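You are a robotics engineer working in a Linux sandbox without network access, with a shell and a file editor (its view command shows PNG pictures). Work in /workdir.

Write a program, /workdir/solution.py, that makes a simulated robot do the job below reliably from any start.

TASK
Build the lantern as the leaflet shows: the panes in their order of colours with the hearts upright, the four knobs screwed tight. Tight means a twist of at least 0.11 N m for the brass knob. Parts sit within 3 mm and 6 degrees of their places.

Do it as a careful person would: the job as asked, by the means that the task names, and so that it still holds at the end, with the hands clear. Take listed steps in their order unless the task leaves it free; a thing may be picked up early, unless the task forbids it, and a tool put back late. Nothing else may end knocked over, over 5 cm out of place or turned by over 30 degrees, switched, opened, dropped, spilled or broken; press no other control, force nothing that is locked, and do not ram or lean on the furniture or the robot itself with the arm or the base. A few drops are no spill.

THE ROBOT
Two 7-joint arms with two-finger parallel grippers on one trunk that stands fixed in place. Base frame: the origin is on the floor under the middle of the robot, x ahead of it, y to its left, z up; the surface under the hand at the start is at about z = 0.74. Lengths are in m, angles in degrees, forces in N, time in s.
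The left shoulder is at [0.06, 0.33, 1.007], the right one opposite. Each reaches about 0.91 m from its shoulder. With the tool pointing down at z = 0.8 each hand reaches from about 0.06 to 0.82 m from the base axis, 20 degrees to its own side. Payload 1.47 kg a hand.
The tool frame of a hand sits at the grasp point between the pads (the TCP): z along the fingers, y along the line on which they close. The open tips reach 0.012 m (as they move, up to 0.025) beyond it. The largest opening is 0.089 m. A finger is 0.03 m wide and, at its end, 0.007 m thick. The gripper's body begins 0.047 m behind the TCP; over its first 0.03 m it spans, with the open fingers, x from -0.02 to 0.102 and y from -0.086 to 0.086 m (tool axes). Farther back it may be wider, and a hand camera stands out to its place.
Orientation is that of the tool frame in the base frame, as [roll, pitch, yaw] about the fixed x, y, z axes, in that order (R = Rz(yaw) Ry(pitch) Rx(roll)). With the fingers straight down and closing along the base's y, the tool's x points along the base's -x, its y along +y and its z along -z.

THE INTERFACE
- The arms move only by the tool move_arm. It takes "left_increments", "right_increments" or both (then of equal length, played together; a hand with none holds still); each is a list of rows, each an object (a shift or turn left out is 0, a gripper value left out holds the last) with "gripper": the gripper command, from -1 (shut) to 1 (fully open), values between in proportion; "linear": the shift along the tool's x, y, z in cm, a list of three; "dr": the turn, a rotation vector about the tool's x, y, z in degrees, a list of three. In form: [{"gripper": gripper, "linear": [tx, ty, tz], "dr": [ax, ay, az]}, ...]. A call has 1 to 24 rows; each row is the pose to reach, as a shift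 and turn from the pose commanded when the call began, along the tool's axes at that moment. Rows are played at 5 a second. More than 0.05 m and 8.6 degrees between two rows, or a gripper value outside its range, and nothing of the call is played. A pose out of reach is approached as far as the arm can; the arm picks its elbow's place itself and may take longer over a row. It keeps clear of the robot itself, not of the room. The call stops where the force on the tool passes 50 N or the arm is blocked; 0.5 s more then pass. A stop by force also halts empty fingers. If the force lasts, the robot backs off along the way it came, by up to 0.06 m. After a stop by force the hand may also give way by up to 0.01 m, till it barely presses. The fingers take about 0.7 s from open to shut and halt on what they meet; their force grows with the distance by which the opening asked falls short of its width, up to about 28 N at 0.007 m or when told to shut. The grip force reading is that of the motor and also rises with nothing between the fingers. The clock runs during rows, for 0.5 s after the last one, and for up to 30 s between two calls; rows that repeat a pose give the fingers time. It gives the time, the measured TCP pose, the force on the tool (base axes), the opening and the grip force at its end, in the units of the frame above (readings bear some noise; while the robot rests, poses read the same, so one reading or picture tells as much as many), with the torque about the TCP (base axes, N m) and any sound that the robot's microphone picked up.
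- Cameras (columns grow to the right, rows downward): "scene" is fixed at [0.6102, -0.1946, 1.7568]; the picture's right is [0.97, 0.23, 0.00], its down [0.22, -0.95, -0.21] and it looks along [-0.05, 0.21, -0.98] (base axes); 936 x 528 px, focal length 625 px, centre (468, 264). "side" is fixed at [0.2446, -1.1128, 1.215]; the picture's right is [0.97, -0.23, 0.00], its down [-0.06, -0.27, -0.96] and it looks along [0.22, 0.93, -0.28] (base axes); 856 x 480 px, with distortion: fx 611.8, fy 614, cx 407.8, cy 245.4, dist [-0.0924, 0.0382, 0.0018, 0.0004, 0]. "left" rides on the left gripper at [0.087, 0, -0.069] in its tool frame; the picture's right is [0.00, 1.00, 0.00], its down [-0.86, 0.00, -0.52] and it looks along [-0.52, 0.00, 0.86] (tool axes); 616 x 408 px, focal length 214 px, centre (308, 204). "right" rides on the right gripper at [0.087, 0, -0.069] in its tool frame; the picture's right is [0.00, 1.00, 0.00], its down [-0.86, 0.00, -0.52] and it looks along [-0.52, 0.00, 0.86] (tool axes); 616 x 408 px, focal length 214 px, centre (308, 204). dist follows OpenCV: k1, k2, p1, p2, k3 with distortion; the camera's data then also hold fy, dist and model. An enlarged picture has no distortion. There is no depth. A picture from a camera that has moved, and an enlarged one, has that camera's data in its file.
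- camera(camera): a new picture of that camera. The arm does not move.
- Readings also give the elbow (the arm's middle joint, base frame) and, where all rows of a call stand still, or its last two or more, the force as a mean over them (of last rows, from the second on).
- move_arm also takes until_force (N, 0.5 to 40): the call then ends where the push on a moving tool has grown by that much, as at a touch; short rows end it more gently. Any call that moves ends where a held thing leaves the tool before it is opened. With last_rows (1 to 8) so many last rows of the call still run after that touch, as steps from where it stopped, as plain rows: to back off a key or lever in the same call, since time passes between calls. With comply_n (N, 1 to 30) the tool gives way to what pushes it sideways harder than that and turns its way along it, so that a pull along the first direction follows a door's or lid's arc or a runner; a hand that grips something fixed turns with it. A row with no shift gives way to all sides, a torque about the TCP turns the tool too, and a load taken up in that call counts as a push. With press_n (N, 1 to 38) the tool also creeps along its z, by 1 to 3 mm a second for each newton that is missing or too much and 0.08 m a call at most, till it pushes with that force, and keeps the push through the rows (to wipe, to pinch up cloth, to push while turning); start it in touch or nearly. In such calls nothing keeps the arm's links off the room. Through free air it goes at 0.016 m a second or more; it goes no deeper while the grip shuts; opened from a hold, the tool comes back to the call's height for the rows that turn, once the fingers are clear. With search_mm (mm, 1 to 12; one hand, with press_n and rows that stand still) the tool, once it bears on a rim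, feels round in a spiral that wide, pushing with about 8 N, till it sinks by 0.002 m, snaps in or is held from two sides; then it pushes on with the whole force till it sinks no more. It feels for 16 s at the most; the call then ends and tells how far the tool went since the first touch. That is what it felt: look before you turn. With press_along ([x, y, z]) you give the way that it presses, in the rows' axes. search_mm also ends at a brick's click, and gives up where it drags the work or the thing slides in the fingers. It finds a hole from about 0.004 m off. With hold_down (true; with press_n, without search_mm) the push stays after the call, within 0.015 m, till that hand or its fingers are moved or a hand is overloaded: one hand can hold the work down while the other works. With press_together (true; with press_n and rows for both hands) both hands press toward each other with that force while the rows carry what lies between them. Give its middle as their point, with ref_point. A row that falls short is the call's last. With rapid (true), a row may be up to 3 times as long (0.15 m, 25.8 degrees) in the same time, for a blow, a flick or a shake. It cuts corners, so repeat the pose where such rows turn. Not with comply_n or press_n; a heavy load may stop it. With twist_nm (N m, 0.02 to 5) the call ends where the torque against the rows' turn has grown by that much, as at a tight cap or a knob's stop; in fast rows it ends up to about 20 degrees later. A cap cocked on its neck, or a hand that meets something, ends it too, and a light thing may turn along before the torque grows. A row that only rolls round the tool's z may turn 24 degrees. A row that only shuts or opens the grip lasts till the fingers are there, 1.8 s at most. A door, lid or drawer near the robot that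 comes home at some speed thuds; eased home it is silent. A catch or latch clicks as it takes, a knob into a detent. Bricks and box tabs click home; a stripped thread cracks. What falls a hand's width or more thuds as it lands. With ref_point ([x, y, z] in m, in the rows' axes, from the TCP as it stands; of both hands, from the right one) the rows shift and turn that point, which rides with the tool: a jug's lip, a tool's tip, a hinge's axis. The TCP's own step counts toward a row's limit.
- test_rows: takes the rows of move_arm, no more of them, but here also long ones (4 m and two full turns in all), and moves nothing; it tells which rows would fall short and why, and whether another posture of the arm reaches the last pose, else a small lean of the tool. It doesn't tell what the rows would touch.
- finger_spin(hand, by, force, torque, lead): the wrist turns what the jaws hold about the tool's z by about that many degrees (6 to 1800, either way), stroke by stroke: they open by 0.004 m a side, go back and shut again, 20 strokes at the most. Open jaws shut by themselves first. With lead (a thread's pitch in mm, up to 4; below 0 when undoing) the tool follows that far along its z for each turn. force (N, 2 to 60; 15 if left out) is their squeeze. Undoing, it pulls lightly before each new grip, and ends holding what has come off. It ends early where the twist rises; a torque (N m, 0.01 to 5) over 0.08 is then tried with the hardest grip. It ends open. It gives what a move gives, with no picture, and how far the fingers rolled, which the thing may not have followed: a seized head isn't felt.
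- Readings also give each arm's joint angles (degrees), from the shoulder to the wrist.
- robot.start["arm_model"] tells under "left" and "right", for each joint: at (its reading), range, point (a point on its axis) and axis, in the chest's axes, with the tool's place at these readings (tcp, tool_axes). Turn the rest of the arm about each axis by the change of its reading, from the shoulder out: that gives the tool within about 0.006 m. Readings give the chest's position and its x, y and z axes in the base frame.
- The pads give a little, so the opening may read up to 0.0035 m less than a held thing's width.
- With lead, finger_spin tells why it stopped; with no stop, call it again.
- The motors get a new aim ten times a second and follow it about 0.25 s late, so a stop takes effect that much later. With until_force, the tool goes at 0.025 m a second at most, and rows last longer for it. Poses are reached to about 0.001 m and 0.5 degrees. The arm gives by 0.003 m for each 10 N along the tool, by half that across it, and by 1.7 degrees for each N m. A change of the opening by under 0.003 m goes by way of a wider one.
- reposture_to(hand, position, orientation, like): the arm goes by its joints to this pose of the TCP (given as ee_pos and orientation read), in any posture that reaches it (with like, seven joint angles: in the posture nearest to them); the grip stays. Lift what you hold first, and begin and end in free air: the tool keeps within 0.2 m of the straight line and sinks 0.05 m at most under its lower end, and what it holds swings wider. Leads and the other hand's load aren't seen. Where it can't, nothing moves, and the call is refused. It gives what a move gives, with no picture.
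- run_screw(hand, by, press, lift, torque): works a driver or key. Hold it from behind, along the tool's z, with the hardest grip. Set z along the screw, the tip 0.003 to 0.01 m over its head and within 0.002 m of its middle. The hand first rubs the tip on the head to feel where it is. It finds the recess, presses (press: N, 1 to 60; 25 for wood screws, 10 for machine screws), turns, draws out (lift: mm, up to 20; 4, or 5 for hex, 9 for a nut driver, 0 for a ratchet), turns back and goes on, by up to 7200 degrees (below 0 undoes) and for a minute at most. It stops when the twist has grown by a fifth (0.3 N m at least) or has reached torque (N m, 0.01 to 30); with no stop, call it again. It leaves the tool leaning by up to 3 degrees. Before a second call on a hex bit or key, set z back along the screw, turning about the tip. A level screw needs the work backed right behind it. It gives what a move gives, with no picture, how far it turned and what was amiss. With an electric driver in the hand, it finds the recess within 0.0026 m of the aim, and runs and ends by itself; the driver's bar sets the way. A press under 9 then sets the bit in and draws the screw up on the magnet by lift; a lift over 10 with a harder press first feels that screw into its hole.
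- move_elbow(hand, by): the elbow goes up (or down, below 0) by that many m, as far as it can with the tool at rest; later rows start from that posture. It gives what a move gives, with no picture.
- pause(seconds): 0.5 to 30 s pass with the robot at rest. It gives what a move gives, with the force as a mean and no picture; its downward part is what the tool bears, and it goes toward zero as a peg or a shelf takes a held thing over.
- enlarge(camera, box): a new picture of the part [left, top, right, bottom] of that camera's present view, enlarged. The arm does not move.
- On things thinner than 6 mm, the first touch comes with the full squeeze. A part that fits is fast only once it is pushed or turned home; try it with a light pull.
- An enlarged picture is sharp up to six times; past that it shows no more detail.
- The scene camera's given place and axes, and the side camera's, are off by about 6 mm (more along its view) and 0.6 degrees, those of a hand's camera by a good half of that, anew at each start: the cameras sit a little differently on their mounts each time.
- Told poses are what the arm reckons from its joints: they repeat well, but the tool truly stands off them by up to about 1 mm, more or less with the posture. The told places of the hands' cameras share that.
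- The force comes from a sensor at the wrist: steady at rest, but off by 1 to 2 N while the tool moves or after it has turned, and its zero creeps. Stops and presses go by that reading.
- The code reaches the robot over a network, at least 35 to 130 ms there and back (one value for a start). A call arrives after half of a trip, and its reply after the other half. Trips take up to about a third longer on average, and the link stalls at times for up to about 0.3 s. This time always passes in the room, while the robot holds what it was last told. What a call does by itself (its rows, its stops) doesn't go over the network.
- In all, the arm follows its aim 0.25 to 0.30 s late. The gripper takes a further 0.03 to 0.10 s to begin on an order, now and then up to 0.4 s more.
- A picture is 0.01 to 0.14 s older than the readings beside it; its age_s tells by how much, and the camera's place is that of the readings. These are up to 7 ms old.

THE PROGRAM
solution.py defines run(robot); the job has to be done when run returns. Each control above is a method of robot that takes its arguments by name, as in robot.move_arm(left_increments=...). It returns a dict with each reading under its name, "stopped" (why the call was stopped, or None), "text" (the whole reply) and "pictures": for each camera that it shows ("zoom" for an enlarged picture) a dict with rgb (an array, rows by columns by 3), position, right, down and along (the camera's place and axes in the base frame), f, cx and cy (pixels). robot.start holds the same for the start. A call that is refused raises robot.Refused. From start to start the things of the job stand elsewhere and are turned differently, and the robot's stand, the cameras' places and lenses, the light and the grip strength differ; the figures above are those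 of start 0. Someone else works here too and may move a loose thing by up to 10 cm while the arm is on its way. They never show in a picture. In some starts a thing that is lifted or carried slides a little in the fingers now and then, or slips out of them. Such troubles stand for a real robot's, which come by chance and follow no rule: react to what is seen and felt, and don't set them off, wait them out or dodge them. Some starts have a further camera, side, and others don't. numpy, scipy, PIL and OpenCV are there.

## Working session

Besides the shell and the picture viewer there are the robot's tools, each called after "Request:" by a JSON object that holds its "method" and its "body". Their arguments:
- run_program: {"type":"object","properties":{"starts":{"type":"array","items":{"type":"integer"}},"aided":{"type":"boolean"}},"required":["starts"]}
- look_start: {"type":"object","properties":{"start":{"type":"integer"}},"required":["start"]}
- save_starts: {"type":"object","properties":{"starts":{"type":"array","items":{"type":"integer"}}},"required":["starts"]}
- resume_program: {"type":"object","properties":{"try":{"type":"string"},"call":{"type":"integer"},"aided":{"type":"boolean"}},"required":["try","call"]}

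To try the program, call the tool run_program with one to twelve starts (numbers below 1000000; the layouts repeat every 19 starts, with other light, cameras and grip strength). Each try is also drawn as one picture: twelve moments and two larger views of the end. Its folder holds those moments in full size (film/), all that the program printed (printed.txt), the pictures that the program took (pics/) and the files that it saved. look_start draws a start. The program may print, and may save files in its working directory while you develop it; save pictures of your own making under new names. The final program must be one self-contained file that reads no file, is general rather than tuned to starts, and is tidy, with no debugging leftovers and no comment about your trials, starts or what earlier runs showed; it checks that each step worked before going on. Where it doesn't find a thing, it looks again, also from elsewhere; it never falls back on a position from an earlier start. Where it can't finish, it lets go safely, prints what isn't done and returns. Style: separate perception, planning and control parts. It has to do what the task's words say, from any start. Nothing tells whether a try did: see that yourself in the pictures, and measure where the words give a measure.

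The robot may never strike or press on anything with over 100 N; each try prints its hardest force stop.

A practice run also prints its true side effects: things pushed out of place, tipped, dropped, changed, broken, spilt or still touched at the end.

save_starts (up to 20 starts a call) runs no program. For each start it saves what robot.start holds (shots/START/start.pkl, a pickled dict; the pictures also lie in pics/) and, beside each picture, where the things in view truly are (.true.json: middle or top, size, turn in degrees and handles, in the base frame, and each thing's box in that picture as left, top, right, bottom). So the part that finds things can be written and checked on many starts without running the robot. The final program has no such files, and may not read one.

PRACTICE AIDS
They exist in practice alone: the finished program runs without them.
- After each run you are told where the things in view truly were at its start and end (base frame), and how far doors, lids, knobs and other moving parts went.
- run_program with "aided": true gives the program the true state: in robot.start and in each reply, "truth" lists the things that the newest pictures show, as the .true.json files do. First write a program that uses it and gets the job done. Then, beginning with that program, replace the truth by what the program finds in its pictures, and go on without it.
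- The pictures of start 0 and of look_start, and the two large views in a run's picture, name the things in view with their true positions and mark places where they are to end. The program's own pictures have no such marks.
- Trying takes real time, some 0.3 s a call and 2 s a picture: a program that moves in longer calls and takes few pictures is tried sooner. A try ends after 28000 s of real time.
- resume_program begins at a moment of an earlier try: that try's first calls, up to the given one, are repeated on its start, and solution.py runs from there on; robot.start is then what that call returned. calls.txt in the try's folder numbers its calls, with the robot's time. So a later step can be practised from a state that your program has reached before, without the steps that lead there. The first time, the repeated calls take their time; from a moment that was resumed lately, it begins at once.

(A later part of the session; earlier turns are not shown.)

```bash
cd /workdir; cat src/30* src/35* src/40*
```

```text
# ======================================================================================================================
# Planning: what the arms can reach
# ======================================================================================================================

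SHOULDERS = {"left": np.array([0.06, 0.33, 1.007]), "right": np.array([0.06, -0.33, 1.007])}
HANDEDNESS = {"left": 1, "right": -1}
UPPER_ARM, FOREARM, WRIST_OFFSET, WRIST_TO_TCP = 0.2977, 0.3512, 0.076, 0.2468
UPPER_ARM_KINK, FOREARM_KINK = 10.16, 12.75


def azimuth(side, position):
    return bearing(np.asarray(position)[:2] - SHOULDERS[side][:2])


def wrist_roll(side, pose):
    """The last joint's angle for a pose with the fingers about down: zero with the camera facing away."""
    return wrap(yaw_of(pose) - azimuth(side, pose[:3, 3]))


def reach_margin(side, pose):
    """How much farther the arm could stretch its wrist than this tool pose needs."""
    to_flange = apply(pose, (0, 0, -WRIST_TO_TCP)) - SHOULDERS[side]
    along = to_flange @ pose[:3, 2]
    across = np.linalg.norm(to_flange - along * pose[:3, 2])
    return UPPER_ARM + FOREARM - math.hypot(along, across - WRIST_OFFSET)


def plain_posture(side, pose):
    """The joint angles that reach a pose with the fingers down and the elbow straight up."""
    offset = pose[:3, 3] - SHOULDERS[side]
    out, up = math.hypot(offset[0], offset[1]) - WRIST_OFFSET, offset[2] + WRIST_TO_TCP
    span = min(math.hypot(out, up), UPPER_ARM + FOREARM - MM)
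    at_shoulder = math.acos((UPPER_ARM ** 2 + span ** 2 - FOREARM ** 2) / (2 * UPPER_ARM * span))
    at_elbow = math.acos((UPPER_ARM ** 2 + FOREARM ** 2 - span ** 2) / (2 * UPPER_ARM * FOREARM))
    shoulder = 90 - math.degrees(math.atan2(up, out) + at_shoulder) - UPPER_ARM_KINK
    elbow = 180 - math.degrees(at_elbow) + UPPER_ARM_KINK + FOREARM_KINK
    sign = HANDEDNESS[side]
    return [-sign * azimuth(side, pose[:3, 3]), shoulder, 0.0, elbow, 0.0, 180 - shoulder - elbow,
            sign * wrist_roll(side, pose)]


def parking_pose(side):
    """Beside the robot, out of the other hand's way and out of the scene camera's view of the table."""
    sign = HANDEDNESS[side]
    return tool_down((0.32, sign * 0.50, 1.06), sign * 150)


def reach_radius(z):
    """How far from its shoulder a hand reaches at that height with the fingers down."""
    return math.sqrt((UPPER_ARM + FOREARM) ** 2 - (z + WRIST_TO_TCP - SHOULDERS["left"][2]) ** 2) + WRIST_OFFSET


def within_reach(side, pose, margin=4 * MM):
    """The pose, drawn toward the shoulder as far as the arm needs."""
    inward = -toward(azimuth(side, pose[:3, 3]))
    for _ in range(4):
        pose = moved(pose, inward * max(0.0, margin - reach_margin(side, pose)))
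    return pose
# ======================================================================================================================
# Planning: the order of the steps, grasps, free places and routes
# ======================================================================================================================

# A part's place in the base's frame, and from how high above it the part is let down.
Slot = namedtuple("Slot", "name shape pose entry")
# The tool's pose in a thing's frame, the width held, the opening before and after, and how much it is disliked.
Grasp = namedtuple("Grasp", "pose width opening cost")
# Which hand takes a thing with which grasp, and its tool poses for picking and placing.
Transfer = namedtuple("Transfer", "side grasp pick place cost")
Slide = namedtuple("Slide", "goal swept in_the_way cost")

MOST_ROLL = 168
SIGHTING_GAP = 20 * MM


def leaflet_steps():
    """The leaflet's steps 2 to 9. The base's x axis points away from the robot."""
    def on_rod(corner, z):
        return upright(0, 0, z, 90 * corner) @ upright(ROD_OFFSET, ROD_OFFSET, 0, 180)

    def in_wall(wall):
        return upright(0, 0, BASE_FLOOR, wall) @ upright(ROD_OFFSET, 0, 0, 90)

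    corners = {"back left": 0, "back right": 3, "front right": 2, "front left": 1}
    walls = {"blue": 0, "green": 90, "yellow": -90, "red": 180}
    eaves, top = BASE_FLOOR + POST_HEIGHT, BASE_FLOOR + POST_HEIGHT + ROOF_THICKNESS
    return [*(Slot(f"{name} post", POST, on_rod(k, BASE_FLOOR), ROD_TOP - BASE_FLOOR) for name, k in corners.items()),
            Slot("tea light", LIGHT, upright(0, 0, BASE_FLOOR), RING_TOP - BASE_FLOOR),
            *(Slot(f"{colour} pane", PANES[colour], in_wall(wall), POST_HEIGHT) for colour, wall in walls.items()),
            Slot("roof frame", ROOF, upright(0, 0, eaves), ROD_TOP - eaves),
            *(Slot(f"{name} knob", KNOB, on_rod(k, top), ROD_TOP - top) for name, k in corners.items())]


class Bench:
    """What is believed to be on the table: the lantern so far, the loose parts, their holders and the leaflet."""

    def __init__(self):
        self.table = self.leaflet = self.base = None
        self.holders, self.loose, self.built = [], [], {}

    @property
    def lantern(self):
        return [self.base, *self.built.values()]

    @lantern.setter
    def lantern(self, things):
        self.base, self.built = things[0], dict(zip(self.built, things[1:]))

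    def things(self, but=()):
        everything = [self.leaflet, *self.lantern, *self.holders, *self.loose]
        return [thing for thing in everything if thing is not None and thing not in but]

    def place_of(self, slot):
        return self.base.pose @ slot.pose

    @property
    def skyline(self):
        """A height at which one passes over everything but the leaflet."""
        return max(thing.corners[:, 2].max() for thing in self.things(but=[self.leaflet])) + 13 * MM


def boxes_of(things):
    """The centres, axes and half sizes of all the things' boxes."""
    boxes = [(apply(thing.pose, (low + high) / 2), thing.pose[:3, :3], (high - low) / 2)
             for thing in things for low, high in thing.shape.bulk]
    return [np.array(column) for column in zip(*boxes)]


def gap_between(first, second):
    """A lower bound of the distance between two sets of boxes."""
    def along_axes(own, other):
        (centres, axes, halves), (other_centres, other_axes, other_halves) = own, other
        offsets = np.einsum("ikp,ijk->ijp", axes, other_centres[None] - centres[:, None])
        spans = np.einsum("ijpq,jq->ijp", np.abs(np.einsum("ikp,jkq->ijpq", axes, other_axes)), other_halves)
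        return np.linalg.norm(np.maximum(np.abs(offsets) - halves[:, None] - spans, 0), axis=2)

    return float(np.maximum(along_axes(first, second), along_axes(second, first).T).min())


def room_for_hand(tool, opening, obstacles):
    tool = raised(tool, 4 * MM)
    return gap_between(boxes_of([Thing(gripper_shape(opening), tool), Thing(HAND_CAMERA, tool)]), obstacles)


def pinch(point, yaw, tilt, depth, width, slack, cost=0.0):
    """A grasp whose fingertips go by that depth past a point, leaning by tilt about the line on which they close."""
    pose = tool_down(np.array(point) * MM, yaw) @ rigid(turn=(0, tilt, 0)) @ rigid((0, 0, depth * MM - tip_reach(width)))
    return Grasp(pose, width, width + slack * MM, cost + abs(tilt) / 5)


def grasps_of(shape, tilts):
    """Grasps from above on a standing thing, the best liked first."""
    def over_table(height, tilt, spare):
        return (height - spare - 15 * abs(math.sin(math.radians(tilt)))) / math.cos(math.radians(tilt))

    if shape is POST:
        grasps = [pinch((0, 0, 82), yaw, tilt, 17, POST_WIDTH, 18) for yaw in (0, 90, 180, 270) for tilt in tilts]
    elif shape is ROOF:
        bar = BASE_HALF - ROOF_WINDOW
        grasps = [pinch((0, way * 45.5, 8), 0, 0, 6.8, bar, 16) for way in (1, -1)]
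    elif shape is KNOB:
        grasps = [pinch((0, 0, 15.5), 0, tilt, min(11, over_table(15.5, tilt, 2.5)), KNOB_WIDTH, slack, cost)
                  for tilt in tilts for slack, cost in ((16, 0), (7, 1))]
    elif shape is LIGHT:
        grasps = [pinch((0, 0, 14), 0, tilt, min(6, over_table(14, tilt, 2.5)), LIGHT_WIDTH, slack, cost)
                  for tilt in tilts for slack, cost in ((14, 0), (7, 1))]
    elif shape is BASE:
        grasps = [pinch((0, 0, 23.5), 0, 0, 4.8, 2 * RING_RADIUS - MM, 18)]
    else:
        grasps = [pinch((0, 0, 83), 0, tilt, 17, PANE_THICKNESS, 19) for tilt in tilts]
    return sorted(grasps, key=lambda grasp: grasp.cost)


def like_poses(shape, pose):
    """The poses in which the thing looks just as it does in the given one."""
    return [pose @ upright(0, 0, 0, turn) for turn in range(0, 360, shape.symmetry or 15)]


def awkwardness(side, tool, opening, obstacles, rise):
    """How much a tool pose is disliked; infinite if it can't be taken or left upward by that rise."""
    reach, roll = reach_margin(side, raised(tool, rise)), abs(wrist_roll(side, tool))
    if reach < 0 or roll > MOST_ROLL:
        return math.inf
    room = room_for_hand(tool, opening, obstacles)
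    if room < 2 * MM:
        return math.inf
    return float(3 * ramp(reach, 15 * MM, 0) + 3 * ramp(room, 8 * MM, 2 * MM) + ramp(room, 25 * MM, 0))


def plan_transfer(bench, thing, goals, rise, hands, tilts=(0,), facing=None):
    """The best way to bring a thing to one of the goal poses, from that rise above it, or None.

    hands gives, for each side, its wrist's present roll and the cost of using it; facing is a point that the camera
    should be turned to at the goal.
    """
    obstacles, best = boxes_of(bench.things(but=[thing])), None
    for grasp, (side, (roll, bother)) in itertools.product(grasps_of(thing.shape, tilts), hands.items()):
        if best and best.cost < grasp.cost:
            break

        def options(poses, height):
            tools = [like @ grasp.pose for pose in poses for like in like_poses(thing.shape, pose)]
            rated = [(awkwardness(side, tool, grasp.opening, obstacles, height), wrist_roll(side, tool), tool)
                     for tool in tools]
            return [option for option in rated if option[0] < math.inf]

        picks = options([moved(thing.pose, turn=-lean_of(thing.pose), about=apply(thing.pose, grasp.pose[:3, 3] * (0, 0, 0.9)))],
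                        25 * MM)
        for (first, start, pick), (second, end, place) in itertools.product(picks, picks and options(goals, rise)):
            cost = grasp.cost + bother + first + second + (abs(start - roll) + abs(end - start)) / 400
            if facing is not None:
                cost += 0.5 * (1 - unit(facing[:2] - place[:2, 3]) @ place[:2, 0])
            if best is None or cost < best.cost:
                best = Transfer(side, grasp, pick, place, cost)
    return best


def free_places(bench, thing, room, kept_clear=()):
    """Places on the table with that much room around them."""
    places = level_grid(*WORK_AREA, 10 * MM, TABLE_Z)
    places = places[depth_inside(bench.table, places) > room]
    for outline in [*map(footprint, bench.things(but=[thing])), *kept_clear]:
        places = places[depth_inside(outline, places) < -room]
    return places


def handy_places(places, sides, near, count=6):
    """A few of the places, apart from each other, that those hands reach well, those near the point first."""
    for side in sides:
        places = places[np.linalg.norm(places[:, :2] - SHOULDERS[side][:2], axis=1) < reach_radius(0.95) - 20 * MM]
    chosen = []
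    for place in places[np.argsort(np.linalg.norm(places[:, :2] - near[:2], axis=1))]:
        if len(chosen) < count and all(np.linalg.norm(place - other) > 30 * MM for other in chosen):
            chosen.append(place)
    return chosen


def overstretch(base, shifts):
    """For each shift of the base, by how much the left hand's posts and the right hand's parts lie too far out."""
    def beyond(side, points, z):
        points = apply(base.pose, [(x, y, 0) for x, y in points])[:, :2] + shifts[:, None, :2]
        farthest = np.linalg.norm(points - SHOULDERS[side][:2], axis=2).max(1)
        return np.maximum(farthest - reach_radius(z) + 20 * MM, 0)

    rods, walls = rectangle(ROD_OFFSET, ROD_OFFSET), circle((0, 0), ROD_OFFSET, 4)
    return np.hypot(beyond("left", rods, 0.985), np.maximum(beyond("right", walls, 0.98), beyond("right", rods, 0.94)))


def plan_base_slide(bench):
    """Where to slide the base so that both hands reach it, with the area it sweeps and the small parts in the way."""
    base, slides = bench.base, []
    shifts = level_grid((0, 0), (0.18, 0.18), 5 * MM)
    for turn in (0, -yaw_of(base.pose)):
        shares = np.linspace(0, 1, 16)
        stages = [Thing(BASE, moved(base.pose, turn=(0, 0, share * turn))) for share in shares]
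        costs = (overstretch(stages[-1], shifts) / (25 * MM)) ** 2 + np.linalg.norm(shifts, axis=1)
        costs += 0.1 if turn else 0.04 * shifts.any(1)
        overhangs = depth_inside(bench.table, footprint(stages[-1]) + shifts[:, None, :2]).min(1) < 15 * MM
        costs += 1000 * overhangs * (shifts.any(1) | bool(turn))
        crossed = {}
        for thing in bench.things(but=bench.lantern):
            gaps = np.array([-depth_inside(hull_of(footprint(thing)[:, None] - footprint(stage)), share * shifts)
                             for share, stage in zip(shares, stages)])
            small = thing.shape in (KNOB, LIGHT)
            hit = gaps.min(0) < min((14 if small else 8) * MM, gaps[0, 0] - MM)
            costs += hit * (0.08 if small else 1000) + 0.04 * ramp(gaps[-1], (35 if small else 20) * MM, 0)
            if small:
                crossed[thing] = hit
        best = costs.argmin()
        swept = hull_of([footprint(stage) + share * shifts[best, :2] for share, stage in zip(shares, stages)])
        slides.append(Slide(moved(stages[-1].pose, shifts[best]), swept,
                            [thing for thing, hit in crossed.items() if hit[best]], costs[best]))
    return min(slides, key=lambda slide: slide.cost)


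def plan_route(bench, side, start, goal, hang):
    """Stations from one tool pose to another over everything, for a load that hangs that far under the TCP.

    The hand crosses and turns in front of the leaflet, which is higher than the way.
    """
    z = bench.skyline + hang
    up, over = (within_reach(side, at_height(pose, max(z, pose[2, 3]))) for pose in (start, goal))
    turning = abs(wrap(yaw_of(goal) - yaw_of(start)))
    stations = [within_reach(side, at_height(start, min(up[2, 3], start[2, 3] + 25 * MM)), 0)] \
        if apart(start, up) > MM else []
    stations.append(up)
    if bench.leaflet and (turning > 20 or apart(start, goal) > 30 * MM):
        back = toward(bearing(bench.leaflet.pose[:3, 0]))
        for pose in (up, over):
            stations.append(moved(pose, -back * max(0.0, (pose - bench.leaflet.pose)[:3, 3] @ back + 20 * MM)))
    stations += [over, goal]
    return [station for before, station in zip([start, *stations], stations)
            if station is goal or not np.allclose(before, station, atol=0.3 * MM)]
# ======================================================================================================================
# Control
# ======================================================================================================================

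WIDEST = 0.089
ROWS_PER_CALL = 24
ROW_TURN, ROW_ROLL = 8.0, 22.0
BRISK, STEADY, GENTLE = 0.045, 0.03, 0.01


class Link:
    """The robot's controls, with the newest readings kept."""

    def __init__(self, robot):
        self.robot = robot
        self.readings = robot.start
        if "left_ee_pos" not in self.readings:
            self.call("pause", seconds=0.5)

    def call(self, control, **arguments):
        try:
            reply = getattr(self.robot, control)(**arguments)
        except self.robot.Refused as refusal:
            raise Trouble(f"the robot refused {control}: {refusal}") from refusal
        if "left_ee_pos" in reply:
            self.readings = reply
        return reply


class Hand:
    """One arm with its gripper. Rows count from the commanded pose, so that pose is kept track of as `aim`."""

    def __init__(self, link, side):
        self.link, self.side = link, side
        self.aim = self.pose

    def reading(self, name):
        return self.link.readings[f"{self.side}_{name}"]

    @property
    def pose(self):
        pose = rigid(self.reading("ee_pos"))
        pose[:3, :3] = Rotation.from_euler("xyz", self.reading("orientation"), degrees=True).as_matrix()
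        return pose

    @property
    def opening(self):
        return self.reading("grip_width")

    @property
    def force(self):
        return np.array(self.reading("wrist_force"))

    @property
    def twist(self):
        return self.reading("wrist_torque")[2]

    @property
    def elbow_swing(self):
        return abs(self.reading("joint angles")[2])

    @property
    def roll(self):
        return HANDEDNESS[self.side] * self.reading("joint angles")[6]

    def play(self, poses, opening=None, **options):
        """Play poses as rows. Returns why the robot stopped early, or None."""
        for first in range(0, len(poses), ROWS_PER_CALL):
            batch = poses[first:first + ROWS_PER_CALL]
            steps = [inverse(self.aim) @ pose for pose in batch]
            rows = [{"linear": (100 * step[:3, 3]).tolist(), "dr": turn_of(step).tolist()} for step in steps]
            if opening is not None:
                rows[0]["gripper"] = float(np.clip(2 * opening / WIDEST - 1, -1, 1))
            stopped = self.link.call("move_arm", **{f"{self.side}_increments": rows}, **options)["stopped"]
            if stopped and "on the row's line" in stopped:
                self.aim = nearest_on_path([self.aim] + batch, self.pose)
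            elif stopped or "press_n" in options or np.linalg.norm((self.pose - batch[-1])[:3, 3]) > 6 * MM:
                self.aim = self.pose
            else:
                self.aim = batch[-1]
            if stopped:
                return stopped
        return None

    def go(self, *stations, step=BRISK, rest=0, opening=None, **options):
        """Move in straight lines through the stations, rolling the way round that the wrist allows."""
        poses, start = [], self.aim
        facing = azimuth(self.side, start[:3, 3]) + self.roll
        yaw = facing + wrap(yaw_of(start) - facing)
        for station in stations:
            roll = wrap(yaw_of(station) - yaw)
            twist = yaw + roll - azimuth(self.side, station[:3, 3])
            if abs(twist) > 180 and (abs(roll) > 10 or apart(start, station) > 0.03):
                roll -= math.copysign(360, twist)
            poses += straight_path(start, station, roll, step)
            start, yaw = station, yaw + roll
        stopped = self.play(poses + [start] * rest, opening, **options)
        if rest and not stopped and not options:
            self.aim = blend(self.aim, self.pose, 0.3 + 0.6 * ramp(apart(self.aim, self.pose), 0.4 * MM, 1.2 * MM))
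        return stopped

    def settle_at(self, pose, point=(0, 0, 0), tolerance=0.5 * MM):
        """Come to rest at a pose, correcting till that point of the tool is within the tolerance, seen from above."""
        for _ in range(3):
            stopped = self.go(pose, step=GENTLE, rest=3)
            if stopped or np.linalg.norm((apply(self.pose, point) - apply(pose, point))[:2]) < tolerance:
                break
        return stopped

    def feel_toward(self, pose, force, step):
        """Move toward a pose till something pushes back with that force. Returns whether it did."""
        before = self.force
        return bool(self.go(pose, step=step, until_force=force)) or self.force[2] - before[2] > force

    def grip(self, opening):
        self.play([self.aim], opening)
        return self.opening

    def swing_to(self, pose):
        """Go by the joints to a pose high over the table, ending with the elbow straight up."""
        angles = Rotation.from_matrix(pose[:3, :3]).as_euler("xyz", degrees=True)
        try:
            self.link.call("reposture_to", hand=self.side, position=pose[:3, 3].tolist(),
                           orientation=angles.tolist(), like=plain_posture(self.side, pose))
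            self.link.call("pause", seconds=0.5)
            self.aim = self.pose
        except Trouble:
            self.go(pose)


def blend(first, second, share):
    change = inverse(first) @ second
    return first @ rigid(share * change[:3, 3], share * turn_of(change))


def eased(count):
    """Shares of a way, for rows at most 1 / count long that start and end softly."""
    ramp = [0.35, 0.7] if count > 1.5 else []
    lengths = np.array(ramp + [1.0] * max(math.ceil(count - 2 * sum(ramp)), 0 if ramp else 1) + ramp[::-1])
    return np.cumsum(lengths) / lengths.sum()


def straight_path(start, end, roll, step):
    """Poses for the rows from start to end, with that much roll about the vertical."""
    way, yaw, lean = end[:3, 3] - start[:3, 3], yaw_of(start), lean_of(start)
    leaning = lean_of(end) - lean
    only_rolls = np.linalg.norm(way) < 1e-6 and np.linalg.norm(leaning) < 1e-4
    turn_rows = (abs(roll) + np.linalg.norm(leaning)) / (ROW_ROLL if only_rolls else ROW_TURN)
    return [moved(tool_down(start[:3, 3] + share * way, yaw + share * roll), turn=lean + share * leaning)
            for share in eased(max(np.linalg.norm(way) / step, turn_rows))]


def nearest_on_path(poses, pose):
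    """The pose on a chain of rows whose position is nearest to that of the given one."""
    options = []
    for start, end in zip(poses, poses[1:]):
        way = end[:3, 3] - start[:3, 3]
        share = np.clip((pose[:3, 3] - start[:3, 3]) @ way / max(way @ way, 1e-12), 0, 1)
        options.append(blend(start, end, share))
    return min(options, key=lambda option: np.linalg.norm((option - pose)[:3, 3]))
```

```bash
cd /workdir; cat src/50* src/55*
```

```text
# ======================================================================================================================
# Control: looking, picking, carrying and setting down
# ======================================================================================================================

# A held thing: its shape, its pose in the tool frame, the grasp and the pose it was taken from.
Load = namedtuple("Load", "shape in_tool grasp origin")

LEANS = (0, 10, -10, 20, -20, 30, -30)


class Lost(Trouble):
    """A part is not where it was believed to be."""


class Worker:
    """The robot at its bench. One hand works at a time, while the other waits beside the robot."""

    def __init__(self, robot):
        self.link, self.bench = Link(robot), Bench()
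        self.hands = {side: Hand(self.link, side) for side in SIDES}
        self.cameras = {side: HandCamera(self.link, hand) for side, hand in self.hands.items()}
        self.scene = SceneCamera(self.link)
        self.side = self.load = None

    @property
    def hand(self):
        return self.hands[self.side]

    @property
    def camera(self):
        return self.cameras[self.side]

    @property
    def readiness(self):
        return {side: (hand.roll, 0 if side == self.side else 2) for side, hand in self.hands.items()}

    # Moving about

    def hang(self, tool):
        """How far the fingertips, the camera or the load reach under the TCP."""
        things = [Thing(gripper_shape(20 * MM), tool), Thing(HAND_CAMERA, tool)]
        if self.load:
            things.append(Thing(self.load.shape, tool @ self.load.in_tool))
        return tool[2, 3] - min(apply(thing.pose, box_corners(*box))[:, 2].min()
                                for thing in things for box in thing.shape.bulk)

    def lofty(self, pose):
        """A pose over the given one from which the arm may swing by its joints."""
        pose = tool_down((*pose[:2, 3], max(pose[2, 3], 0.99)), yaw_of(pose))
        return within_reach(self.side, pose, 50 * MM)

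    def park(self):
        if self.side:
            self.travel(self.lofty(self.hand.aim), rest=0)
            self.hand.swing_to(parking_pose(self.side))
            self.side = None

    def travel(self, goal, side=None, opening=None, rest=2):
        """Bring a hand, the working one if none is named, over everything to the goal."""
        if side not in (None, self.side):
            self.park()
            self.side = side
            self.hand.swing_to(self.lofty(goal))
        elif not self.load and self.hand.elbow_swing > 45 and apart(self.hand.aim, goal) > 0.1 and rest:
            self.travel(self.lofty(self.hand.aim), rest=0)
            self.hand.swing_to(self.lofty(goal))
        start = self.hand.aim
        route = plan_route(self.bench, self.side, start, goal, max(self.hang(start), self.hang(goal)))
        self.expect_free(self.hand.go(*route, step=STEADY if self.load else BRISK, rest=rest, opening=opening))

    def expect_free(self, stopped):
        self.check_load()
        if stopped:
            raise Trouble(f"the {self.side} hand was stopped: {stopped}")

    def check_load(self):
        """Raise Lost if the held thing has left the fingers."""
        if self.load and ("left the tool" in (self.link.readings.get("stopped") or "")
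                          or self.hand.opening < self.load.grasp.width - 3.5 * MM):
            shape, self.load = self.load.shape, None
            raise Lost(f"the {shape.name} slipped out of the fingers")

    def rise(self):
        """Straight up, till the hand and its load are over everything."""
        aim = self.hand.aim
        z = max(aim[2, 3], self.bench.skyline + self.hang(aim))
        self.travel(within_reach(self.side, at_height(aim, z)))

    # Looking

    def viewpoints(self, side, thing, yaw):
        """Tool poses over the thing from which it is seen well, those about 40 degrees off that yaw first."""
        others, rated = self.bench.things(but=[thing]), []
        obstacles = boxes_of(others)
        for turn, back in itertools.product(range(-160, 181, 20), (0, 60 * MM)):
            pose = tool_down((thing.middle[0] - back, thing.middle[1], self.bench.skyline + 30 * MM), yaw + turn)
            pose = within_reach(side, pose)
            roll = wrist_roll(side, pose)
            if abs(roll) < MOST_ROLL and room_for_hand(pose, 50 * MM, obstacles) > 12 * MM:
                seen = Outline(self.cameras[side].foreseen(pose, 40 * MM), thing, others).share_seen
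                detour = abs(roll - self.hands[side].roll) + abs(roll - wrap(yaw - azimuth(side, pose[:3, 3])))
                rated.append((3 * (1 - seen) + abs(abs(turn) - 40) / 40 + detour / 300 + 5 * back, pose))
        return [pose for _, pose in sorted(rated, key=lambda option: option[0])]

    def beside(self, tool):
        """A tool pose near the given one at which a wide load leaves the lantern in sight."""
        bench, obstacles = self.bench, boxes_of(self.bench.things())

        def merit(pose):
            held, view = Thing(self.load.shape, pose @ self.load.in_tool), self.camera.foreseen(pose, self.hand.opening)
            room = min(room_for_hand(pose, self.hand.opening, obstacles), gap_between(boxes_of([held]), obstacles))
            seen = sum(Outline(view, part, [held, *bench.lantern]).share_seen
                       for part in bench.lantern if part.shape in (BASE, POST))
            return room > 10 * MM, seen

        return max((within_reach(self.side, moved(tool, 0.1 * toward(yaw))) for yaw in range(0, 360, 20)), key=merit)

    def locate(self, thing, side, yaw, opening):
        """Look at a loose part from near by and correct its pose. Returns the view that showed it."""
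        others, poses = self.bench.things(but=[thing]), self.viewpoints(side, thing, yaw)
        elsewhere = [pose for pose in poses if abs(wrap(yaw_of(pose) - yaw_of(poses[0]))) > 70]
        for pose in poses[:1] + elsewhere[:1]:
            self.travel(pose, side, opening)
            view = self.camera.view([thing], 22 * MM)
            found = refind(view, thing, others, 18 * MM)
            if found:
                thing.pose, thing.support = found.pose, found.support
                return view
        self.bench.loose.remove(thing)
        raise Lost(f"the {thing.shape.name} is not where it was seen")

    def track_lantern(self, view, others=()):
        """Correct the lantern's place by the view. Returns its parts as seen, with the view's own error in height."""
        bench = self.bench
        seen = fit_lantern(view, bench.lantern, [*bench.things(but=bench.lantern), *others])
        if not seen:
            raise Lost("the lantern is not where it was seen")
        bench.lantern = on_table(seen)
        return seen

    def look_at_lantern(self):
        view = self.camera.view(self.bench.lantern, 8 * MM)
        return view, self.track_lantern(view)

    # Picking and setting down

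    def take(self, thing, plan):
        """Pick a loose part up; plan(thing) gives the transfer. Returns the transfer that was begun."""
        transfer = plan(thing)
        first = self.locate(thing, transfer.side, yaw_of(transfer.pick), transfer.grasp.opening)
        transfer = plan(thing)
        if transfer is None:
            raise Trouble(f"the {thing.shape.name} can't be taken as planned")
        clear = thing.corners[:, 2].max() + 12 * MM + self.hang(transfer.pick)
        over = within_reach(transfer.side, at_height(transfer.pick, clear), 0)
        self.travel(over, transfer.side, transfer.grasp.opening)

        others = self.bench.things(but=[thing])
        views, spreads = [first, self.camera.view([thing], 8 * MM)], resting(thing.shape, 0.5 * MM, 1.0)
        seen = with_grooves(views, thing, others, spreads) if thing.shape is POST else fit(views, [thing], spreads, others)[0]
        if support(views[1], seen, others) < LIKELY:
            raise Trouble(f"the {thing.shape.name} has moved")
        held_at = apply(transfer.pick, (0, 0, 10 * MM))
        motion = seen.pose @ inverse(thing.pose)
        turn, thing.pose = yaw_of(motion), seen.pose
        if abs(turn) > 20:
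            raise Trouble(f"the {thing.shape.name} is turned otherwise than it seemed")
        pick = moved(transfer.pick, (apply(motion, held_at) - held_at) * (1, 1, 0), (0, 0, turn))
        self.close_on(pick, transfer.grasp)

        self.bench.loose.remove(thing)
        in_tool = raised(pick @ inverse(transfer.grasp.pose), pick[2, 3] - self.hand.pose[2, 3])
        self.load = Load(thing.shape, inverse(pick) @ in_tool, transfer.grasp, pick @ inverse(transfer.grasp.pose))
        self.expect_free(self.hand.go(within_reach(self.side, raised(pick, 26 * MM), 0), step=GENTLE))
        return transfer

    def close_on(self, pick, grasp):
        """Go down to the pose with open fingers and shut them; open and come back up if that doesn't feel right."""
        hand, over = self.hand, within_reach(self.side, at_height(pick, self.hand.aim[2, 3]), 0)
        self.expect_free(hand.settle_at(over))
        if hand.feel_toward(pick, 6, 5 * MM) and hand.pose[2, 3] > pick[2, 3] + 1.5 * MM:
            hand.go(over, step=GENTLE)
            raise Lost("the fingers met something on their way down")
        hand.go(hand.aim, opening=0.0, rest=2)
        if abs(hand.opening - grasp.width) > 3 * MM:
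            width = hand.opening
            hand.grip(max(grasp.opening, width + 6 * MM))
            hand.go(over, step=GENTLE)
            raise Lost(f"the fingers shut to {width / MM:.0f} mm instead of {grasp.width / MM:.0f}")

    def measure_load(self, view):
        """Find out how the load truly sits in the fingers."""
        tool = self.hand.pose
        held = fit_in_hand(view, self.load.shape, tool, self.load.in_tool, self.bench.things())
        self.load = self.load._replace(in_tool=inverse(tool) @ held.pose)
        return held

    def tool_for(self, pose):
        """The tool pose that puts the load at that pose."""
        return pose @ inverse(self.load.in_tool)

    @property
    def load_pose(self):
        return self.hand.pose @ self.load.in_tool

    def lower_onto(self, z):
        """Let the load down till it bears. Returns how far over that height its foot has come to rest."""
        self.hand.feel_toward(raised(self.hand.aim, z - self.load_pose[2, 3] + 6 * MM), 4, 5 * MM)
        self.check_load()
        self.hand.feel_toward(raised(self.hand.aim, max(z - self.load_pose[2, 3] - 3 * MM, -12 * MM)), 4, 1.5 * MM)
        self.check_load()
        return self.load_pose[2, 3] - z

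    def let_go(self):
        opening, self.load = self.load.grasp.opening, None
        self.hand.grip(opening)
        self.rise()

    def set_down(self, pose):
        """Stand the load at that pose on the table or in its holder, where it is a loose part again."""
        shape = self.load.shape
        self.travel(within_reach(self.side, self.tool_for(raised(pose, 30 * MM)), 0))
        self.measure_load(self.camera.view([Thing(shape, self.load_pose)], 10 * MM))
        self.expect_free(self.hand.settle_at(within_reach(self.side, self.tool_for(raised(pose, 26 * MM)), 0)))
        self.lower_onto(pose[2, 3])
        thing = Thing(shape, pose, 1.0)
        self.bench.loose.append(thing)
        self.let_go()
        return thing

    def put_aside(self, thing, sides, near, kept_clear=()):
        """Move a loose part to a free place near that point, where those hands reach it."""
        def plan(thing):
            return plan_transfer(self.bench, thing, goals, 30 * MM, self.readiness, LEANS)

        for room in (60 * MM, 45 * MM, 30 * MM):
            places = handy_places(free_places(self.bench, thing, room, kept_clear), sides, near)
            goals = [upright(*place) for place in places]
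            if plan(thing):
                transfer = self.take(thing, plan)
                return self.set_down(transfer.place @ inverse(transfer.grasp.pose))
        raise Trouble(f"there is no way to move the {thing.shape.name}")
# ======================================================================================================================
# Control: fitting the parts together
# ======================================================================================================================

TOUCH = 2.2
HOPS = [(0, 0), *circle((0, 0), 1.3 * MM, 6)]
SIDE_STEPS = [offset * MM for offset in (0, 0.6, -0.6, 1.2, -1.2, 1.8, -1.8)]
PANE_SLANT = 4.5
THREAD_PITCH, KNOB_MOUTH = 0.8 * MM, 2 * MM
SEATING_TWIST, TIGHT_TWIST, TIGHTENING_STEP = 0.09, 0.165, 7


def enters(worker, pose, depth):
    """Let the load down from just over the pose to that depth under it. Comes back up if it meets something."""
    hand, start = worker.hand, worker.tool_for(raised(pose, 2.5 * MM))
    worker.expect_free(hand.settle_at(start, worker.load.in_tool[:3, 3]))
    blocked = hand.feel_toward(worker.tool_for(raised(pose, -depth)), TOUCH, 1.2 * MM)
    worker.check_load()
    if blocked:
        worker.expect_free(hand.go(start, step=GENTLE))
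    return not blocked


def seat(worker, goal):
    """Let a load that has entered down to its place."""
    for _ in range(3):
        if worker.lower_onto(goal[2, 3]) < 4.5 * MM:
            return
        worker.expect_free(worker.hand.go(raised(worker.hand.aim, 2 * MM), step=GENTLE, rest=1))
    raise Trouble(f"the {worker.load.shape.name} sticks on its way down")


def thread_on(worker, slot, goal):
    """A post or the roof frame onto the rods, or the tea light into its ring."""
    for hop in HOPS:
        if enters(worker, moved(goal, (*hop, slot.entry)), min(4.5 * MM, 0.6 * slot.entry)):
            return seat(worker, goal)
    raise Trouble(f"the {slot.name} doesn't go in")


def slide_in(worker, goal, near, far):
    """A pane into the grooves whose bottoms end at those two points, one lower corner after the other.

    Slanted in its own plane, the pane has to meet only one groove at a time, and has play along its width.
    """
    hand = worker.hand
    along = unit((near - far) * (1, 1, 0))
    across = np.cross((0, 0, 1), along)
    way = np.sign(goal[:3, 0] @ along)
    corner = np.array([way * PANE_WIDTH / 2, 0, 0])

    def tool_at(point, swing=0.0):
        """The slanted pane with its low corner at the point and its other end swung aside by that much."""
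        level = upright(*point, bearing(way * along) - math.degrees(swing / PANE_WIDTH))
        return worker.tool_for(level @ rigid(turn=(0, way * PANE_SLANT, 0)) @ rigid(-corner))

    def tried(start, end, leading):
        worker.expect_free(hand.settle_at(start, apply(worker.load.in_tool, leading), 0.3 * MM))
        blocked = hand.feel_toward(end, TOUCH, 1.0 * MM)
        worker.check_load()
        if blocked:
            worker.expect_free(hand.go(start, step=GENTLE))
        return not blocked

    up, drop = np.array([0, 0, MM]), PANE_WIDTH * math.sin(math.radians(PANE_SLANT)) / MM
    for offset in SIDE_STEPS:
        mouth = near + offset * across - 2 * MM * along
        if tried(tool_at(mouth + 2.5 * up), tool_at(mouth - 3.5 * up), corner):
            break
    else:
        raise Trouble("the pane's first corner doesn't find its groove")
    inside = mouth + along * ((far - mouth) @ along + PANE_WIDTH + 0.8 * MM)
    end = inside - (drop + 3.5) * up - 0.7 * MM * along
    for swing in SIDE_STEPS:
        if tried(tool_at(inside - (drop - 2) * up, swing), tool_at(end, swing), -corner):
            break
    else:
        raise Trouble("the pane's second corner doesn't find its groove")
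    middle = (near + far) / 2 + (offset + swing / 2) * across - 20 * up
    level = upright(*middle, bearing(way * along) - math.degrees(swing / PANE_WIDTH))
    worker.expect_free(hand.go(worker.tool_for(level), step=4 * MM, until_force=8))
    seat(worker, goal)


def start_knob(worker, slot, goal):
    """Set the knob on its rod, give it a first turn and try it with a light pull."""
    hand, top = worker.hand, goal[2, 3] + slot.entry
    for hop in HOPS:
        start = worker.tool_for(moved(goal, (*hop, slot.entry + 2 * MM)))
        worker.expect_free(hand.settle_at(start))
        touched = hand.feel_toward(raised(start, -7.5 * MM), TOUCH, 1.2 * MM)
        worker.check_load()
        if touched and worker.load_pose[2, 3] < top - 0.4 * KNOB_MOUTH:
            break
        worker.expect_free(hand.go(start, step=GENTLE))
    else:
        raise Trouble("the knob doesn't go onto its rod")
    resting_at = hand.pose[2, 3]
    hand.go(at_height(hand.aim, resting_at - 1.5 * MM), step=GENTLE)
    roll_on(hand, hand.roll + MOST_ROLL, ROW_ROLL, SEATING_TWIST)
    worker.check_load()
    turned = at_height(hand.aim, resting_at - THREAD_PITCH)
    hand.go(turned, step=GENTLE, rest=2)
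    slack = hand.force[2]
    hand.go(raised(turned, 1.5 * MM), step=GENTLE, rest=2)
    pull = slack - hand.force[2]
    worker.expect_free(hand.go(turned, step=GENTLE))
    if pull < 1.5:
        raise Trouble("the knob's thread hasn't caught")


def roll_on(hand, angle, pace, twist):
    """Turn clockwise about the tool's axis, by that pace a row. Returns whether that twist ended the turn."""
    poses = [hand.aim @ rigid(turn=(0, 0, share * angle)) for share in eased(angle / pace)]
    return bool(hand.play(poses, twist_nm=twist))


def wind_back(hand, opening, sink, by=360):
    """Open, roll back by that angle or as far as the wrist goes, follow the knob down and take hold again.

    Returns the twist that the sensor reads with the fingers open.
    """
    hand.grip(opening)
    position = hand.aim[:3, 3]
    back = tool_down(position, azimuth(hand.side, position) + min(wrist_roll(hand.side, hand.aim) + by, MOST_ROLL))
    hand.go(back, raised(back, -sink), rest=2)
    idle_twist = hand.twist
    if abs(hand.grip(0.0) - KNOB_WIDTH) > 3 * MM:
        raise Lost("the fingers have lost the knob")
    return idle_twist


def screw_down(hand, opening):
    """Turn the held knob, stroke by stroke, till it meets the roof frame."""
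    for _ in range(12):
        wind_back(hand, opening, 0.9 * THREAD_PITCH)
        if roll_on(hand, hand.roll + MOST_ROLL, ROW_ROLL, SEATING_TWIST):
            return
    raise Trouble("the knob turns without getting tight")


def tighten(hand, opening):
    """Turn the seated knob on in small steps till two readings in a row show it tight with a margin."""
    idle_twist, twists = wind_back(hand, opening, 0.0, 360 if hand.roll < 0 else 0), [0.0]
    while hand.roll > TIGHTENING_STEP - MOST_ROLL and len(twists) < 20:
        hand.go(hand.aim @ rigid(turn=(0, 0, TIGHTENING_STEP)), rest=2)
        twists.append(hand.twist - idle_twist)
        if min(twists[-2:]) > TIGHT_TWIST:
            return twists
    raise Trouble("the knob turns without getting tight")
```

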